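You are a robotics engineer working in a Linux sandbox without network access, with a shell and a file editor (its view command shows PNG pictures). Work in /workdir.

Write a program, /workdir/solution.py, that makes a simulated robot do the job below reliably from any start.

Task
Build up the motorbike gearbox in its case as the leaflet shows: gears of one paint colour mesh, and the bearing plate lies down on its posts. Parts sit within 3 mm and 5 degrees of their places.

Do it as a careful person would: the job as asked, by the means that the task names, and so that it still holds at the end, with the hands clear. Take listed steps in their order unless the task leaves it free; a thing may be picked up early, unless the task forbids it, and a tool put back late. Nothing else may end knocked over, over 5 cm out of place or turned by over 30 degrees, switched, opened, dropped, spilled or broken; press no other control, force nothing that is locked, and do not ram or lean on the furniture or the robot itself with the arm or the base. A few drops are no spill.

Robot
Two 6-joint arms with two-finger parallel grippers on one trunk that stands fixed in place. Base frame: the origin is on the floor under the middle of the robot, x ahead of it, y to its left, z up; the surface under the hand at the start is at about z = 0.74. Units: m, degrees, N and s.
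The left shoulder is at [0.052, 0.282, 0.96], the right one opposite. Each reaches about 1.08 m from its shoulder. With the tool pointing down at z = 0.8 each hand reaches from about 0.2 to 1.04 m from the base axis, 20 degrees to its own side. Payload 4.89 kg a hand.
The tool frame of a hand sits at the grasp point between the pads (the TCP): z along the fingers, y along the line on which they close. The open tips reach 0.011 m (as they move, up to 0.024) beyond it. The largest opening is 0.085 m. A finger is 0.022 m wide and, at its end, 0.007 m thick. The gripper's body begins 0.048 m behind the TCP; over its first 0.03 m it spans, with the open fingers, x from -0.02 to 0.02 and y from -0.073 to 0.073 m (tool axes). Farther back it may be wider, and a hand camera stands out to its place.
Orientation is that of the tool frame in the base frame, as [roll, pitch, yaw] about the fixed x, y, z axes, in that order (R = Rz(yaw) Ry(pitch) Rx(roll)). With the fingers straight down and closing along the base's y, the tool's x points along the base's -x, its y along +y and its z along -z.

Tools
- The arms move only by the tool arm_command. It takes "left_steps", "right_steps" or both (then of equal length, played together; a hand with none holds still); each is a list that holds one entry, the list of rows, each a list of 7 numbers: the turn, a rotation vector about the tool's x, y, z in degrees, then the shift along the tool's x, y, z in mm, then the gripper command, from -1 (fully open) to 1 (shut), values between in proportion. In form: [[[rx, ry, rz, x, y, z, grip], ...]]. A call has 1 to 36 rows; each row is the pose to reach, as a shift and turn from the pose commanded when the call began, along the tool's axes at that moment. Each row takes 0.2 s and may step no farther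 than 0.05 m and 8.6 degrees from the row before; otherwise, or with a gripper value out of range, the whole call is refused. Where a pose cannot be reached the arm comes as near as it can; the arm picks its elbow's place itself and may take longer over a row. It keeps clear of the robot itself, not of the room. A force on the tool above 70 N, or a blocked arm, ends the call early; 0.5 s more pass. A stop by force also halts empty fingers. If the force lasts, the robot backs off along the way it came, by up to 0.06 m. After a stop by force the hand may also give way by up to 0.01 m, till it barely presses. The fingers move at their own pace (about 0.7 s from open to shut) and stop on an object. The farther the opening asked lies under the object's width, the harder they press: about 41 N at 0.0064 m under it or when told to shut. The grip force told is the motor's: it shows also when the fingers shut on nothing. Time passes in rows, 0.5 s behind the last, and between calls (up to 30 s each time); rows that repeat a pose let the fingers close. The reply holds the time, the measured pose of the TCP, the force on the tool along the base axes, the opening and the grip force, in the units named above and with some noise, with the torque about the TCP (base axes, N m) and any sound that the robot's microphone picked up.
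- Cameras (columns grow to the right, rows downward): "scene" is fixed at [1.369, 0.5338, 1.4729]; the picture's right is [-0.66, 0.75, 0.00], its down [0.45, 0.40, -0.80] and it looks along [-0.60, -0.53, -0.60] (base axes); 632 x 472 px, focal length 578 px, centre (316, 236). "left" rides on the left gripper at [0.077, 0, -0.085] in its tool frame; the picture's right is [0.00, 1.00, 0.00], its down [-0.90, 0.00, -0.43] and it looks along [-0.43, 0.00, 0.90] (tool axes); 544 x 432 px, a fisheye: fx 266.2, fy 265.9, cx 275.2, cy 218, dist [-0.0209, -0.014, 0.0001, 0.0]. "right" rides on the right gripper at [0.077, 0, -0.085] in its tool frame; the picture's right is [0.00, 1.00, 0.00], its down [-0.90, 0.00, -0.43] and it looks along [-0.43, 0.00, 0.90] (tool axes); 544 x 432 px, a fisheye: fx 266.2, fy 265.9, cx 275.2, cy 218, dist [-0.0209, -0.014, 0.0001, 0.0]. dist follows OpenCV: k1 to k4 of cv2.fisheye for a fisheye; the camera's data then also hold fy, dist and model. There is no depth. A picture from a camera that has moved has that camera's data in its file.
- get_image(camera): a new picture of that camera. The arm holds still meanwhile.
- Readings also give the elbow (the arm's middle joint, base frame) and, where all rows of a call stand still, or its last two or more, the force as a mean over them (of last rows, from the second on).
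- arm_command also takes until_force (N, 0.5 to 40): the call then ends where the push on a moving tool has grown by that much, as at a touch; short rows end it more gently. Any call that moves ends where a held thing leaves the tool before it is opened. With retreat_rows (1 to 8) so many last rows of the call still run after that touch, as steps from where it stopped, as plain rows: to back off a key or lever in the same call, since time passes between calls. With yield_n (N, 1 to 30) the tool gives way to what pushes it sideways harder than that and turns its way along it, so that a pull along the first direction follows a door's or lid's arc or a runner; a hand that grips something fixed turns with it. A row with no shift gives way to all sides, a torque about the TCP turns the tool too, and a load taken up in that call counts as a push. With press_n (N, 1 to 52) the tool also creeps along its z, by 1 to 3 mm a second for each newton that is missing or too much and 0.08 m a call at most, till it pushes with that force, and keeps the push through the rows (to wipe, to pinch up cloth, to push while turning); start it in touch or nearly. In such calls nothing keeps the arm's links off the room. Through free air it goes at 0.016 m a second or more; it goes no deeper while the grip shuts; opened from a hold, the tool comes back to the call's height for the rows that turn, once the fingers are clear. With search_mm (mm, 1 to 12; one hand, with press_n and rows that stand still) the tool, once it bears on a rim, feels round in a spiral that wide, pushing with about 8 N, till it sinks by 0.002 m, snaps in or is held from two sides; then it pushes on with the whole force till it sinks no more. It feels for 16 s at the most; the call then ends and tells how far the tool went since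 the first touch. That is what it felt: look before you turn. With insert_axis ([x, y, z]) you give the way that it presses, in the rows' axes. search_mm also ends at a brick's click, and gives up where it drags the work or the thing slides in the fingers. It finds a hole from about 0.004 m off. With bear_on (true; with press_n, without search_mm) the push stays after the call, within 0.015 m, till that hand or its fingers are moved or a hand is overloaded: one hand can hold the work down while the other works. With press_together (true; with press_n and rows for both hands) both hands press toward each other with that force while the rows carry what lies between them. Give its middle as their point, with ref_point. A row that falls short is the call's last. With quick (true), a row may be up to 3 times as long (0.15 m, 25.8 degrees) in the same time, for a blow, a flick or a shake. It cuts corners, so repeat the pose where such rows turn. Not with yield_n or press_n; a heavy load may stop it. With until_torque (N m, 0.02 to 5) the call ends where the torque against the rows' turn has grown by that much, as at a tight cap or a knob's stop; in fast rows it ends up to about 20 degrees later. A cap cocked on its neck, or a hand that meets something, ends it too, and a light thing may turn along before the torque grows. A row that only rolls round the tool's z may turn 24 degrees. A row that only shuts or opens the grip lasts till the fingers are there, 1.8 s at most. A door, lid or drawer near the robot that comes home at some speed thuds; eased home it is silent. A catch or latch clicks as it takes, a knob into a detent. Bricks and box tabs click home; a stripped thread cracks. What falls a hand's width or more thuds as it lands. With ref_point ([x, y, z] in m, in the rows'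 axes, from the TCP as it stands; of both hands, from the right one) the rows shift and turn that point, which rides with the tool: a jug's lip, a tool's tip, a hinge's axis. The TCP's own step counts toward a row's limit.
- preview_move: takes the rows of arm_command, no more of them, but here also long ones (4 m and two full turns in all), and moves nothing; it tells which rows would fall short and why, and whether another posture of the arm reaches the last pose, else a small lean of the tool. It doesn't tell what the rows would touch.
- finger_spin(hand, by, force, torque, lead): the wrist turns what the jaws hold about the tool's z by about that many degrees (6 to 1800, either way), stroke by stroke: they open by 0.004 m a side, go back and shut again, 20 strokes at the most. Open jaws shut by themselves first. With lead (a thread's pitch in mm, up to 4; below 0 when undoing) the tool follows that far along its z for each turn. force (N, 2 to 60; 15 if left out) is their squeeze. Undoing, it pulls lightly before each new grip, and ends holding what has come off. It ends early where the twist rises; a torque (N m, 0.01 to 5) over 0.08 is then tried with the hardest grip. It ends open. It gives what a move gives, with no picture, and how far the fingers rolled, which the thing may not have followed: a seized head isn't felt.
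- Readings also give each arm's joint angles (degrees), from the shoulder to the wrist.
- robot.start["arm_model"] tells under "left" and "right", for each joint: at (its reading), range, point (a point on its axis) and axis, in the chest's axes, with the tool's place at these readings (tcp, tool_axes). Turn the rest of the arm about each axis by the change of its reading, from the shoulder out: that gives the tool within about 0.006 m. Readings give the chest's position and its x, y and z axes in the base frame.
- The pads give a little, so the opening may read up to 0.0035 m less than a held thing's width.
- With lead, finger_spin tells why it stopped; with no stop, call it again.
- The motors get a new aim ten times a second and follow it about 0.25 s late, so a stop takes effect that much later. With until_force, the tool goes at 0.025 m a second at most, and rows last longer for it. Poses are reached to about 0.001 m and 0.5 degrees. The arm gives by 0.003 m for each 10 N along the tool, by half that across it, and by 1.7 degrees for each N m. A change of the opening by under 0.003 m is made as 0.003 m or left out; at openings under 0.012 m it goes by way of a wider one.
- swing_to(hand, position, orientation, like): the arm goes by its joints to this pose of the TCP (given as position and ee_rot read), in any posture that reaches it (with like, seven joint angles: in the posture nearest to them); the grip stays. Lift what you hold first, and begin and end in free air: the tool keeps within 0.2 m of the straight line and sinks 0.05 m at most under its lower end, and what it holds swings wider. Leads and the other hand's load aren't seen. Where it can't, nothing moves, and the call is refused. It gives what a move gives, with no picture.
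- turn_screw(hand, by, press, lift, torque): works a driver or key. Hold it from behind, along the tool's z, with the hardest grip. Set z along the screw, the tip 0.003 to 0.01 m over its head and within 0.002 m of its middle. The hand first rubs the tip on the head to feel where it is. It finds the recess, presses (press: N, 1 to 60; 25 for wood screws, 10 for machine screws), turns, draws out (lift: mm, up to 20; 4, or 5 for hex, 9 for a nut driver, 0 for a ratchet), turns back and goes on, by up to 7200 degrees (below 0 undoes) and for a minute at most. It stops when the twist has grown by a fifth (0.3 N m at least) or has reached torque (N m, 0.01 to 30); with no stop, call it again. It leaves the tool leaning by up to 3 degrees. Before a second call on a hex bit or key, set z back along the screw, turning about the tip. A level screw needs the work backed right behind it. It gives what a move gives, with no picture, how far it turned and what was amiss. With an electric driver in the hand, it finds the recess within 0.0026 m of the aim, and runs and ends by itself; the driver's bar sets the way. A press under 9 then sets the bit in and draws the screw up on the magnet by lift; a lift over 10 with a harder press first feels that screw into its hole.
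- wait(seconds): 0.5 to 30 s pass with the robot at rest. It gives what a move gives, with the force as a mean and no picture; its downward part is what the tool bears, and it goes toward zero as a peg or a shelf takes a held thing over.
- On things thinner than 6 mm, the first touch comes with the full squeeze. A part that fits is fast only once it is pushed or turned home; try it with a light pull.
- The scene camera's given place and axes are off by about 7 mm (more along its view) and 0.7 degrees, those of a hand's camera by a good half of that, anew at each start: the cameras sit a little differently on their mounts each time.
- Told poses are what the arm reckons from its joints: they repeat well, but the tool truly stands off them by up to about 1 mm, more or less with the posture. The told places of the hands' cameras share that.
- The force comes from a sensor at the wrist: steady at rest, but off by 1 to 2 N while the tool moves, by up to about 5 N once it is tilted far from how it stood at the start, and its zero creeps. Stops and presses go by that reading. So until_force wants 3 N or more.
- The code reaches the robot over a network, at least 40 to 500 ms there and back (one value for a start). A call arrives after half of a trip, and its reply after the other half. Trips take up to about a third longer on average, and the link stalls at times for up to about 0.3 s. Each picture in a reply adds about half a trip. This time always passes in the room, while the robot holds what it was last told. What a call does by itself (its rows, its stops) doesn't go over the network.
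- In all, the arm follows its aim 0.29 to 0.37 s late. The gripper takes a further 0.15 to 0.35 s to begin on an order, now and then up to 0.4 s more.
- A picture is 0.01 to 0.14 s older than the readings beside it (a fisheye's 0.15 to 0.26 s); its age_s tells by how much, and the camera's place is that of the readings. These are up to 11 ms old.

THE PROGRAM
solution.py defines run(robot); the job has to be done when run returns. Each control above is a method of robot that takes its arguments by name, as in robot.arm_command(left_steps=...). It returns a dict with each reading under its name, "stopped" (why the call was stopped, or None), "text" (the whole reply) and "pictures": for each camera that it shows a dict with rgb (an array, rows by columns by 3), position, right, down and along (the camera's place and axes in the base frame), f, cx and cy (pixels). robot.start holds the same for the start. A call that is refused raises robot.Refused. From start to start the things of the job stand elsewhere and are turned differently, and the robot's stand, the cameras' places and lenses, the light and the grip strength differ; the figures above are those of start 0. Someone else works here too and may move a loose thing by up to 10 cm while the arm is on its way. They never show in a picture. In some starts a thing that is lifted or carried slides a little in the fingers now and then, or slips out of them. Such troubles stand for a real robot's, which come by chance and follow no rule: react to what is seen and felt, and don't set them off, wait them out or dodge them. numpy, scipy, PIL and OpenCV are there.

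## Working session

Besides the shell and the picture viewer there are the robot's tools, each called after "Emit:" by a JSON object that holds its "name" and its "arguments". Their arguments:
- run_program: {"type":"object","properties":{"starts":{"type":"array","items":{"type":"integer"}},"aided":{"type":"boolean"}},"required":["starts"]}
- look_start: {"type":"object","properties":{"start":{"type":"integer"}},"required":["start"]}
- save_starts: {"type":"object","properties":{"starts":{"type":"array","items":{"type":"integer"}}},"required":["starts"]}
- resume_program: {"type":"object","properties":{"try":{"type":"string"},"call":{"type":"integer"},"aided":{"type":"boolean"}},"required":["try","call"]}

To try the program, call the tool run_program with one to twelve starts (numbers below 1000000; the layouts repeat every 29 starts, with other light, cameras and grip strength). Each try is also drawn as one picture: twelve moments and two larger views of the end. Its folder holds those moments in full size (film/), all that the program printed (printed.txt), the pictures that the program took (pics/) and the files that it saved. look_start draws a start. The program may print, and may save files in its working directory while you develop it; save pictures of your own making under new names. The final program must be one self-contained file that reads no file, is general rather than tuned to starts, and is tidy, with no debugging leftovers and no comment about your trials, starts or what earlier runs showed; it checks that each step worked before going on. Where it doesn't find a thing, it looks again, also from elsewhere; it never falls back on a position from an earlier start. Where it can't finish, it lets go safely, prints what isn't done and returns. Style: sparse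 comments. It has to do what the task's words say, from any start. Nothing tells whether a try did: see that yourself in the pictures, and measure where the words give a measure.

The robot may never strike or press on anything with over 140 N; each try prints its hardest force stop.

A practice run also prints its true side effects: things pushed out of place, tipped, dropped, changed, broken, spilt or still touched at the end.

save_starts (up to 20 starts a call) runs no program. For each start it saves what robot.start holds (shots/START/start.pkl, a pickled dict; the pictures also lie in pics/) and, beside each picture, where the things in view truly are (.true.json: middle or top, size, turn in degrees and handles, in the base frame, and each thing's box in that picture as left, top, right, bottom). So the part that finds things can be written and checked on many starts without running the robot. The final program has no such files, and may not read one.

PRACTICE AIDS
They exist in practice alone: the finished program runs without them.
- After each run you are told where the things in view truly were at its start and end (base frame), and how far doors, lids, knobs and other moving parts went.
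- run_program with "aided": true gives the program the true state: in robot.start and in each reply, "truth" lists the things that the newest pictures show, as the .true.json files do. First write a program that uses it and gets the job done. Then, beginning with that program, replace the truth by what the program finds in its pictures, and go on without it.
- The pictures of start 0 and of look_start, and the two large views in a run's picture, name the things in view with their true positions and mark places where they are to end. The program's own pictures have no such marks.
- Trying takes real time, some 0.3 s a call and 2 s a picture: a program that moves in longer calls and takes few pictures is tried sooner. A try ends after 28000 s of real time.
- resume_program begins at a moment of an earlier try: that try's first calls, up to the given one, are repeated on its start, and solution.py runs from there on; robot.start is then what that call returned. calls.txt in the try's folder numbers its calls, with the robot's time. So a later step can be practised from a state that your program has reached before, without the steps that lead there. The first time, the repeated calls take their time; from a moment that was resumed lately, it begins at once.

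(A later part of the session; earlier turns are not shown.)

```bash
cd /workdir && ls && wc -l src/*.py && cat mk.sh
```

```text
__pycache__
ba1.py
cam.py
col.py
data.py
dev.py
drops.py
e1.py
e2.py
e3.py
e4.py
e5.py
e6.py
e7.py
e8.py
e9.py
ed.py
exp_base.py
far.py
far2.py
far3.py
far4.py
feas.py
fk.py
hand.py
kin.py
lay.pkl
lay.py
lk.py
m0.pkl
mk.sh
mont.py
pics
q.py
runs
shots
side.py
solution.py
src
src_ctx5
start0
sv.pkl
t1.py
t10.py
t11.py
t11.sh
t12.py
t13.py
t14.py
t15.py
t16.py
t17.py
t2.py
t3.py
t4.py
t5.py
t6.py
t7.py
t8.py
t9.py
truth.py
v
   192 src/p1_view.py
   235 src/p2_arm.py
   224 src/p3_chart.py
   405 src/p4_parts.py
   134 src/p5_room.py
    86 src/p5b_fall.py
   501 src/p6_job.py
    13 src/x_arm.py
     8 src/x_cal.py
    54 src/x_dbg.py
    38 src/x_drop.py
     4 src/x_end.py
    15 src/x_survey.py
  1909 total
cd /workdir; cat src/p*.py $1 > solution.py; python3 -m py_compile solution.py; rm -rf __pycache__/solution*
```

```bash
cd /workdir && cat src/p6_job.py
```

```text
class Job:
    """Looks over the bench, then fits the parts one by one."""

    def __init__(self, robot):
        readings = dict(robot.start)
        self.robot, self.hands = robot, [Hand(robot, name, readings) for name in HANDS]
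        self.hand, self.parts = self.hands[0], parts_in_order()
        self.case, self.clutter, self.rack_block = None, None, None
        self.leaflets, self.fixed, self.racked, self.round = [], [], [], []

    def loose(self, besides):
        """The other parts that lie about in known places."""
        return [part for part in self.parts if not (part is besides or part.fitted or part.centre is None)]

    def room(self, without=None, later=False):
        """The bench as it is, or as it will be later, when it is the turn of the part left out."""
        before = self.parts[:self.parts.index(without)] if later else []
        blocks = [part.block() for part in self.parts if part.centre is not None and part not in (without, *before)]
        blocks += [block(*[part.place_in(self.case)] * 2, part.width / 2, part.seat + part.height) for part in before]
        return Room(self.leaflets, self.fixed + self.rack() + blocks, self.clutter)

    def go(self, hand, goal):
        """Brings a hand to a pose, the other one out of the way first."""
        if hand is not self.hand:
            self.go(self.hand, self.hand.rest)
            self.hand = hand
        route = self.room().route(hand, hand.pose, goal, hand.gap, hand.hold.balls if hand.hold else ())
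        if route is None:
            raise Trouble(f'the {hand.name} arm finds no free way')
        hand.move(*route)

    def viewpoint(self, hand, point, distance, yaw, part):
        """(cost, pose) of the free pose that looks at a point most nearly from this distance and side."""
        turn, lean, farther = patch(np.arange(-180, 180, 15), np.arange(-50, 21, 10), (0, 0.03, 0.08)).T
        poses = hand.unwound(backed(make_pose(point, yaw + turn, lean), distance + farther))
        sight = np.linspace(point, poses[:, :3] + tool_axes(poses) @ CAMERA, 20)[2:]
        hidden = self.room(part).distance(sight, 0).min(0) < 6 * MM
        cost = abs(turn) / 60 + abs(lean) / 25 + farther / 0.035 + 2 * hidden * (part is not None)
        cost[self.room().clearance(hand, poses, OPEN) < 0.015] = np.inf
        return cost.min(), poses[cost.argmin()]

    def look_from(self, hand, pose):
        self.go(hand, pose)
        if hand.grip > -1:
            hand.set_gap(OPEN)
        return hand.look().mask_leaflets(self.leaflets if self.clutter else [])

    def look_at(self, hand, point, distance, yaws, part=None):
        found = [self.viewpoint(hand, point, distance, yaw, part) for yaw in yaws]
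        return [self.look_from(hand, pose) for cost, pose in found if np.isfinite(cost)]

    def survey(self):
        """Finds the case and the leaflets from high up; gives each hand's pictures."""
        views = {hand: [View(self.robot.start['pictures'][hand.name])] for hand in self.hands}
        for hand in self.hands:
            hand.move(shifted(hand.pose, 0.06 * UP), hand.rest)
        for turn in (0, 40):
            for hand in self.hands:
                for x, y, yaw, lean in SURVEY:
                    hand.move(make_pose((x, y * hand.side, TABLE + 0.345), (yaw + turn * (not lean)) * hand.side, lean))
                    views[hand].append(hand.look())
                    self.round.append((hand, hand.pose, views[hand][-1]))
                hand.move(hand.rest)
                hand.tint = np.median([view.tint for view in views[hand]], 0)
            self.case = find_case(sum(views.values(), []))
            if self.case:
                self.leaflets = find_leaflets(sum(views.values(), []), self.case.middle)
                return views
        raise Trouble('the case was not found')

    def measure_case(self, views):
        """Each hand measures the case for itself, and with it how its camera sits."""
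        self.fixed = [block(self.case.middle, self.case.middle, 1.0, SHAFT_TOP)]
        for hand in self.hands:
            for distance in (0.1, 0.13):
                yaws = hand.swing(self.case.middle) + np.array([-135, -70, 0, 70, 135])
                views[hand] += self.look_at(hand, self.case.middle + 0.06 * UP, distance, yaws)
                hand.mount, hand.case, holes_seen = calibrate(views[hand], self.case, np.zeros(6))
                if holes_seen >= 18:
                    break
            else:
                raise Trouble(f'the {hand.name} camera could not measure the case')
            self.case = hand.case
            for yaw in np.arange(-22.5, -180, -45) * hand.side:
                for view in self.look_at(hand, self.case.middle + 0.06 * UP - 0.06 * heading(yaw), 0.1, [yaw]):
                    self.round.append((hand, hand.pose, view))
                    views[hand].append(view)
        self.fixed = self.case.blocks()

    def sightings(self, part, chart):
        """Where a chart shows the part, apart from the case, the rack and the other parts."""
        others = [other for other in self.parts if other.centre is not None and other is not part]
        alike = [other for other in others if other.paint == part.paint and other.name != part.name]
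        taken = [other.block() for other in others if other.sure or other not in alike or not self.clutter]
        taken += self.rack() * ('shaft' not in part.name)
        vacant = ~covered(chart.points, taken, 4 * MM) & ~self.case.holds(chart.points)
        vacant &= np.min([apart(chart.points, hand.base) for hand in self.hands], 0) < 1.14
        if part.sure:
            vacant &= self.clutter.distance(chart.points.reshape(-1, 3)).reshape(vacant.shape) > 0
        return [found[1:] for found in part.sightings(chart, self.case, vacant) if not covered(found[1], taken, 4 * MM)]

    def rack(self):
        """The rack runs on from the input shaft past the output shaft."""
        first, second = (part.centre for part in self.parts[:2])
        if self.rack_block is None and first is not None and second is not None and apart(first, second) < 0.06:
            way = heading(bearing(second - first))
            return [block(first - 0.005 * way, first + 0.205 * way, 0.022, TABLE + 0.022)]
        return self.rack_block or []

    def take_stock(self, views):
        self.leaflets = find_leaflets(views, self.case.middle)
        views = [view.mask_leaflets(self.leaflets) for view in views]
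        chart = Chart(views, self.case.middle - 0.46, self.case.middle + 0.46, 2 * MM)
        for k in (PLATE, *range(2, 12), 1, 0, DRUM, 12, 13):
            part = self.parts[k]
            found = self.sightings(part, chart)
            if k == 0 and self.parts[1].centre is not None:
                part.last_seen = self.parts[1].centre
                found = [f for f in found if apart(f[0], part.last_seen) < 0.06]
            if found:
                part.centre, part.axis = found[0]
                part.hints = [centre for centre, _ in found[1:5]]
        self.clutter = Clutter(Chart(views, (0.25, -0.85), (1.2, 0.85), 4 * MM), self.case)
        self.clutter.forget(self.room().blocks)

    def can_seat(self, hand, hold):
        """The handiest free pose in which a held part sits in its place, if there is one."""
        part = hold.part
        poses = hand.unwound(part.seatings(hold, hand.case))
        poses[:, 2] = np.maximum(poses[:, 2], SHAFT_TOP - PALM if isinstance(part, Ring) else 0)
        room, way = self.room(part), np.linspace(0, SHAFT_TOP + 0.015 - part.seat, 4)
        free = np.min([room.clearance(hand, shifted(poses, rise * UP), part.width + 0.01) for rise in way], 0)
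        free = np.minimum(free, MM if abs(hold.upright_lean) < 2 else 6 * MM)
        return poses[free.argmax()] if (free > 0).any() else None

    def choose_grasp(self, part, hands, groups=None, later=False):
        """(hand, poses from the grasp outward, whether it can be fitted as it is then held), or None."""
        room, options = self.room(part, later), []
        for rank, poses in enumerate(list(part.grasps())[:groups]):
            for hand in hands:
                ways, free = room.ways_out(hand, part, poses, part.width + SPREAD)
                merit = np.minimum(free, 0.012) - abs(ways[:, 0, 3] - hand.pose[3]) * 1e-5 + 2 * MM * (hand is self.hand)
                for k in np.argsort(-merit)[:2]:
                    if free[k] > 0.5 * MM:
                        direct = self.can_seat(hand, Hold(part, ways[k, 0], 0)) is not None
                        options.append(((free[k] > 3 * MM, direct, -rank, merit[k]), (hand, ways[k], direct)))
            if any(all(score[:2]) for score, _ in options):
                break
        return max(options, key=lambda option: option[0])[1] if options else None

    def handy_at(self, part, centre, axis, groups, to_fit):
        """Whether the part could be taken in its turn, or even fitted at once, from anywhere close to a place."""
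        known, part.axis, handy = (part.centre, part.axis), axis, True
        for part.centre in centre + around(4) * 8 * MM:
            grasp = handy and self.choose_grasp(part, self.hands, groups, later=True)
            handy = grasp and (grasp[2] or not to_fit)
        earlier = [other for other in self.loose(part) if self.parts.index(other) < self.parts.index(part)]
        handy = handy and all(self.in_reach(other) for other in earlier if to_fit and apart(other.centre, centre) < 0.14)
        part.centre, part.axis = known
        return handy

    def nearest_hand(self, point):
        return min(self.hands, key=lambda hand: apart(point, hand.base) - 0.1 * (hand is self.hand))

    def search(self, part, spots):
        for spot in spots:
            spot, hand = at_height(spot, TABLE), self.nearest_hand(spot)
            views = self.look_at(hand, spot, 0.17, hand.swing(spot) + np.array([-120, 0, 120]))
            for centre, axis in self.sightings(part, Chart(views, spot - 0.2, spot + 0.2, 1.5 * MM))[:3] if views else ():
                yield centre, axis, False

    def compare(self, part):
        """Takes the first round of pictures again, and seeks the part in what is new in them."""
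        pairs = [(self.look_from(hand, pose), earlier)
                 for hand, pose, earlier in sorted(self.round, key=lambda stop: stop[0] is not self.hand)
                 if self.room().clearance(hand, pose[None], OPEN, (), 1)[0] > 0.01]
        known = [other.block() for other in self.parts if other.centre is not None]
        change = Change(pairs, self.case, self.fixed + self.rack(), known + self.racked)
        blobs = change.blobs(part.width)[:5]
        for blob in blobs:
            for centre, axis in self.sightings(part, Chart(change.views, blob - 0.2, blob + 0.2, 2 * MM))[:2]:
                if apart(centre, blob) < abs(part.pieces()).max():
                    yield centre, axis, False
        for likeness, centre, axis in sorted((change.fit(part, blob) for blob in blobs[:3]), key=lambda fit: -fit[0]):
            if likeness > 0.4:
                yield centre, axis, True

    def leads(self, part):
        """(centre, axis, whether askew) where the part may be: where it was, then ever farther from there."""
        if part.centre is not None:
            part.last_seen, part.centre = part.centre, None
            if not part.askew:
                yield part.last_seen, part.axis, False
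        start = self.case.middle if part.last_seen is None else part.last_seen
        hints = [hint for hint in part.hints if not covered(hint, self.room().blocks, 0)]
        yield from self.search(part, [start] + hints)
        yield from self.compare(part)
        spots = self.case.middle + patch(np.arange(-1.5, 2) * 0.2, np.arange(-2, 3) * 0.21)
        yield from self.search(part, sorted(spots, key=lambda spot: apart(spot, start)))

    def inspect(self, part, doubts):
        """Measures the part from close by, with the hand that is to take it; tells whether it is there."""
        grasp = self.choose_grasp(part, self.hands)
        hand = grasp[0] if grasp else self.nearest_hand(part.centre)
        swing = hand.swing(part.centre)
        yaw = grasp[1][0, 3] if grasp else swing
        turns = np.arange(isinstance(part, Rod) + doubts, -1, -1) * np.copysign(80, swing - yaw)
        views = self.look_at(hand, part.centre, 0.1 if part.long else 0.07, yaw + turns, part)
        likeness, part.centre, part.axis = part.inspect(views)
        return likeness > part.least_likeness

    def find(self, part):
        doubted, expected = list(part.misleads), part.centre
        for centre, axis, askew in self.leads(part):
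            doubts = sum(apart(centre, place) < 0.01 for place in doubted)
            part.centre, part.axis, part.askew = centre, axis, askew
            if doubts < 8 if askew else doubts < 2 and self.inspect(part, doubts):
                break
            doubted.append(centre)
            part.centre = None
        else:
            raise Missing(f'the {part.name} was not found')
        for other in self.loose(part):
            if not askew and covered(other.centre, [part.block()], 0):
                other.centre, other.last_seen, other.sure = None, expected, False
        part.hints, part.sure = [], True
        self.clutter.forget([part.block()] * (not askew) + self.rack())

    def take(self, hand, way, part, opening):
        grasp, lifted, clear = way
        self.go(hand, clear)
        hand.set_gap(opening)
        hand.probe(lifted, grasp)
        pose = hand.pose
        part.misleads.append(part.centre)
        if np.linalg.norm(pose[:3] - grasp[:3]) > (7 if part.askew else 2.5) * MM:
            hand.move(backed(pose, 0.02))
            raise Trouble(f'the fingers met something on their way to the {part.name}')
        hand.set_gap(0)
        out = [shifted(stage, pose[:3] - grasp[:3]) for stage in (lifted, clear)]
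        if hand.gap > 6 * MM if part.askew else -2.5 * MM < hand.gap - part.width < 1.2 * MM:
            hand.hold, part.last_seen, part.centre = Hold(part, pose, hand.gap), part.centre, None
            if not (part.askew and hand.probe(out[0], force=12)):
                part.misleads.pop()
                return hand.move(*out, step=0.015)
        hand.release(opening - 10 * MM)
        hand.move(*out)
        raise Trouble(f'the fingers did not get the {part.name}')

    def retrieve(self, part):
        """Takes a part however it has fallen, and a little differently at each try."""
        room, options, random = self.room(part), [], np.random.default_rng(len(part.misleads))
        snatches = part.snatches(self.case.floors(part.centre)[-1])
        for (width, poses, awkward), hand, spread in itertools.product(snatches, self.hands, (SPREAD, SPREAD / 2)):
            ways, free = room.ways_out(hand, part, poses, width + spread)
            merit = (np.minimum(free, 3 * MM) + spread / 3) / MM - awkward + 0.3 * len(part.misleads) * random.random()
            merit[free < -2.5 * MM] = -np.inf
            options.append((merit.max(), hand, ways[merit.argmax()], width + spread))
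        merit, hand, way, opening = max(options, key=lambda option: option[0])
        if np.isinf(merit):
            part.misleads += [part.centre] * (4 if part.askew else 1)
            raise Trouble(f'the {part.name} lies where the fingers cannot get at it')
        part.askew = True
        self.take(hand, way, part, opening)

    def put(self, hand, pose):
        """Lowers the held part to this pose and lets go, if it gets there."""
        hold, part = hand.hold, hand.hold.part
        self.go(hand, shifted(pose, 0.03 * UP))
        hand.settle(shifted(pose, 0.03 * UP), 0.7 * MM)
        hand.probe(shifted(pose, -4 * MM * UP), force=3.5)
        if hand.position[2] - pose[2] > 9 * MM and not part.askew:
            return False
        part.centre, part.axis = part.rested(*hold.placed(pose)) if part.askew else hold.placed(pose)
        part.askew = False
        hand.release(part.width + 6 * MM)
        hand.move(backed(hand.pose, part.height - part.bite + 0.02), step=0.015)
        return True

    def set_down(self, hand):
        """Stands the held part on a free spot, or lays it there, so that it can be taken better."""
        hold, room = hand.hold, self.room()
        part, spots = hold.part, self.case.middle + patch(np.arange(-0.24, 0.25, 0.03), np.arange(-0.36, 0.37, 0.03))
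        spots = spots[(room.distance(spots + 5 * MM * UP, part.width / 2) > 0.03) & ~self.case.holds(spots)]
        spots = sorted(spots, key=lambda s: apart(s, hand.position) + apart(s, self.case.middle) + apart(s, hand.base))
        ways = [(hold.upright_lean, 1), (hold.resting_lean, 4)][::-1 if part.long else 1]
        for lean, groups in [(np.clip(hold.resting_lean, -45, 45), 4), (hold.pose[4], 12)] if part.askew else ways:
            for spot in spots[:40]:
                poses = hand.unwound(hold.poses(spot + hold.hang(lean) * UP, np.arange(0, 360, 15), lean))
                free = np.min([room.clearance(hand, stage, part.width + SPREAD, hold.balls)
                               for stage in (poses, shifted(poses, 0.03 * UP), backed(poses, 0.04))], 0)
                for pose in sorted(poses[free > 6 * MM], key=lambda p: abs(p[3] - hand.pose[3]))[:12:3]:
                    centre, axis = part.rested(*hold.placed(pose))
                    if self.handy_at(part, centre, axis, groups, axis[2] or part.long):
                        if self.put(hand, pose):
                            return
                        break
        raise Trouble(f'there is no free spot for the {part.name}')

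    def lower(self, hand, part, seated):
        """Feels the held part into its hole or onto its shaft, and a gear into mesh."""
        def rise():
            return hand.position[2] - seated[2]

        mouth = part.mouth - hand.hold.placed(seated)[0][2] + part.height / 2
        slide = part.slide(hand.look(), *hand.hold.placed(hand.pose)) @ heading(seated[3])
        for along, across in TRIES:
            aim = shifted(seated, turned(np.array([along * MM - slide, across * MM, 0]), seated[3]))
            if not hand.probe(shifted(aim, (mouth + 8 * MM) * UP)):
                hand.settle(shifted(aim, (mouth + 8 * MM) * UP))
                hand.probe(shifted(aim, -MM * UP), force=6)
            if part.tight:
                hand.press(40, search_mm=4)
                return
            if rise() < mouth - 4 * MM:
                break
            hand.move(shifted(hand.pose, 8 * MM * UP))
        else:
            raise Trouble(f'the {part.name} does not go in')
        for turn in (1, -1, 2, -2, 3, -3, 0.5, -0.5, 1.5, -1.5, 2.5, -2.5) if part.teeth else ():
            if rise() > 4 * MM:
                hand.move(shifted(hand.pose, 2 * MM * UP), make_pose(aim[:3] + (rise() + 2 * MM) * UP, aim[3] + turn * 60 / part.teeth))
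                hand.probe(make_pose(aim[:3] - MM * UP, hand.pose[3]), force=6)

    def press_home(self, part):
        """Bears on the fitted part with the finger tips; tells how far it stands above its place."""
        heights = []
        for hole, gap in part.touches():
            top, options = part.seat + part.height, []
            for hand in self.hands:
                poses = hand.unwound(make_pose(at_height(hand.case.holes[hole], OVER), hand.case.angle + np.array([0, 180])))
                cost = abs(poses[:, 3] - hand.pose[3]) + 400 * (hand is not self.hand)
                options += zip(cost + 1000 * (self.room().clearance(hand, poses, gap, (), 1) < 0), (hand, hand), poses)
            _, hand, above = min(options, key=lambda option: option[0])
            self.go(hand, above)
            hand.set_gap(gap)
            hand.settle(above, 0.8 * MM)
            hand.probe(make_pose(at_height(above, top + TIPS - 5 * MM), above[3]))
            height = hand.position[2] - TIPS - top
            if height > (-3 * MM if part.tight else 1.5 * MM):
                height = hand.press(part.push, top + TIPS + 0.7 * MM) - TIPS - top
            hand.move(above, step=0.02)
            heights.append(height)
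        return max(heights, key=abs)

    def seat(self, hand, part, seated):
        above = shifted(seated, (SHAFT_TOP + 0.015 - part.seat) * UP)
        self.go(hand, above)
        try:
            self.lower(hand, part, seated)
        except Slipped as trouble:
            print(f'{trouble} over its place')
        part.let_go = True
        hand.release(part.width)
        hand.move(shifted(hand.pose, (OVER - hand.position[2]) * UP), step=0.02)

    def confirm(self, part):
        height = self.press_home(part)
        part.last_seen, part.fitted, part.stuck = part.place_in(self.hand.case), abs(height) < 2.2 * MM, height > 2.2 * MM
        part.let_go = part.tight and part.stuck and height < 9 * MM
        if height > -2.2 * MM:
            part.centre, part.axis = part.last_seen + height * UP, part.axis_in(self.hand.case)
        if not part.fitted:
            raise Trouble(f'the {part.name} is not home: the fingers felt {height / MM:+.0f} mm')

    def plan_sweep(self, part, holds):
        """(hand, hold, pose beside the part, stroke) with which a slanting rod pushes a far part within reach."""
        room, radius = self.room(part), (part.height if part.lying else part.width) / 2
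        for push in np.vstack([around(36) * length for length in np.arange(0.03 if part.lying else 0.045, 0.16, 0.015)]):
            if room.distance(np.linspace(part.centre, part.centre + push), radius).min() < 5 * MM:
                continue
            yaw, stroke = wrap(bearing(push) + 90, 180), push + RUN_UP * unit(push)
            foot = part.centre - unit(push) * (radius + 5.5 * MM + RUN_UP) + 2.5 * MM * heading(yaw) * (not part.lying)
            for (hand, hold), tilt in itertools.product(holds, (55, 50, 45, 40)):
                centre = backed(make_pose(at_height(foot, TABLE + 5 * MM), yaw, tilt), hold.part.height / 2)[:3]
                pose = hand.unwound(hold.poses(centre, yaw, hold.upright_lean + tilt))
                path = np.linspace(pose, shifted(pose, stroke), 8)
                free = room.clearance(hand, np.r_[path, shifted(path, 0.04 * UP)], hold.part.width, hold.balls).min()
                if free > 5 * MM:
                    if self.handy_at(part, *part.rested(part.centre + push, UP), 8 if part.lying else 12, False):
                        return hand, hold, pose, stroke
                    break
        return None

    def sweep_in(self, part):
        """Pushes a part that is out of reach along the bench with a shaft or the drum; tells whether it could."""
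        rods = [rod for rod in self.loose(part) if isinstance(rod, Rod) and rod.long]
        for rod in rods:
            if rod.misleads:
                self.find(rod)
        grasps = {(hand, rod): self.choose_grasp(rod, [hand]) for rod in rods for hand in self.hands if not rod.askew}
        plan = self.plan_sweep(part, [(hand, Hold(rod, grasp[1][0], 0)) for (hand, rod), grasp in grasps.items() if grasp])
        if plan:
            hand, hold, pose, stroke = plan
            way = grasps[hand, hold.part][1]
            self.take(hand, way, hold.part, hold.part.width + SPREAD)
            self.go(hand, shifted(pose, 0.04 * UP))
            hand.probe(pose)
            hand.probe(shifted(hand.pose, stroke), force=10)
            part.centre = part.centre + stroke - RUN_UP * unit(stroke)
            beside = shifted(hand.pose, -RUN_UP * unit(stroke))
            hand.move(beside, shifted(beside, 0.04 * UP), step=0.015)
            if not self.put(hand, way[0]):
                self.set_down(hand)
            self.find(part)
        return bool(plan)

    def unblock(self, part):
        """Picks up a neighbour that keeps the hand from a part; tells whether there was one."""
        others = [other for other in self.loose(part) if 'shaft' not in other.name]
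        for other in sorted(others, key=lambda other: apart(other.centre, part.centre))[:4]:
            place, other.centre = other.centre, None
            helps, other.centre = self.choose_grasp(part, self.hands), place
            if helps and self.choose_grasp(other, self.hands, 12):
                self.find(other)
                self.pick_up(other)
                return True
        return False

    def pick_up(self, part):
        """Takes a part, or else does what lets it be taken next time."""
        grasp = self.choose_grasp(part, [self.hand], 12) or self.choose_grasp(part, self.hands, 12)
        if part.askew:
            self.retrieve(part)
        elif grasp or not self.sweep_in(part):
            grasp = grasp or self.choose_grasp(part, self.hands)
            if grasp:
                self.take(*grasp[:2], part, part.width + SPREAD)
            elif not self.unblock(part):
                self.retrieve(part)

    def in_reach(self, part):
        return part.centre is not None and not part.askew and bool(self.choose_grasp(part, self.hands, 12, later=True))

    def bring_in_reach(self, part):
        """Moves a part that could not be taken in its turn; tells whether there is no more to do."""
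        if not self.in_reach(part):
            self.find(part)
            if not self.in_reach(part):
                self.pick_up(part)
                return False
        return True

    def fit(self, part):
        if not part.let_go:
            if not part.stuck:
                self.find(part)
            part.stuck = False
            self.pick_up(part)
            seated = self.can_seat(self.hand, self.hand.hold) if part.centre is None and not part.askew else None
            if seated is None:
                return False
            self.seat(self.hand, part, seated)
        self.confirm(part)
        return True

    def persist(self, step, part):
        """Repeats a step, each time with empty fingers, till it tells that it is done."""
        for _ in range(12):
            try:
                if self.hand.hold:
                    self.set_down(self.hand)
                if step(part):
                    return
            except Missing:
                raise
            except (Trouble, self.robot.Refused) as trouble:
                print(f'Trying again: {trouble}.')
        raise Trouble(f'too many tries with the {part.name}')

    def build(self):
        views = self.survey()
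        self.measure_case(views)
        self.take_stock(sum(views.values(), []))
        for k in (DRUM, 1, 0):
            self.find(self.parts[k])
        self.rack_block, self.racked = self.rack(), [shaft.block() for shaft in self.parts[:2]]
        for part in self.parts * 2:
            try:
                self.persist(self.bring_in_reach, part)
            except Trouble as trouble:
                print(f'Left for later: {trouble}.')
        for part in self.parts:
            self.persist(self.fit, part)

    def finish(self):
        if self.hand.hold:
            self.set_down(self.hand)
        self.go(self.hand, self.hand.rest)


def run(robot):
    job = Job(robot)
    for stage in (job.build, job.finish):
        try:
            stage()
        except (Trouble, robot.Refused) as trouble:
            print(f'Stopped: {trouble}.')
    left = [part.name for part in job.parts if not part.fitted]
    print(f'Not fitted: {", ".join(left)}.' if left else 'The gearbox is built up.')
```

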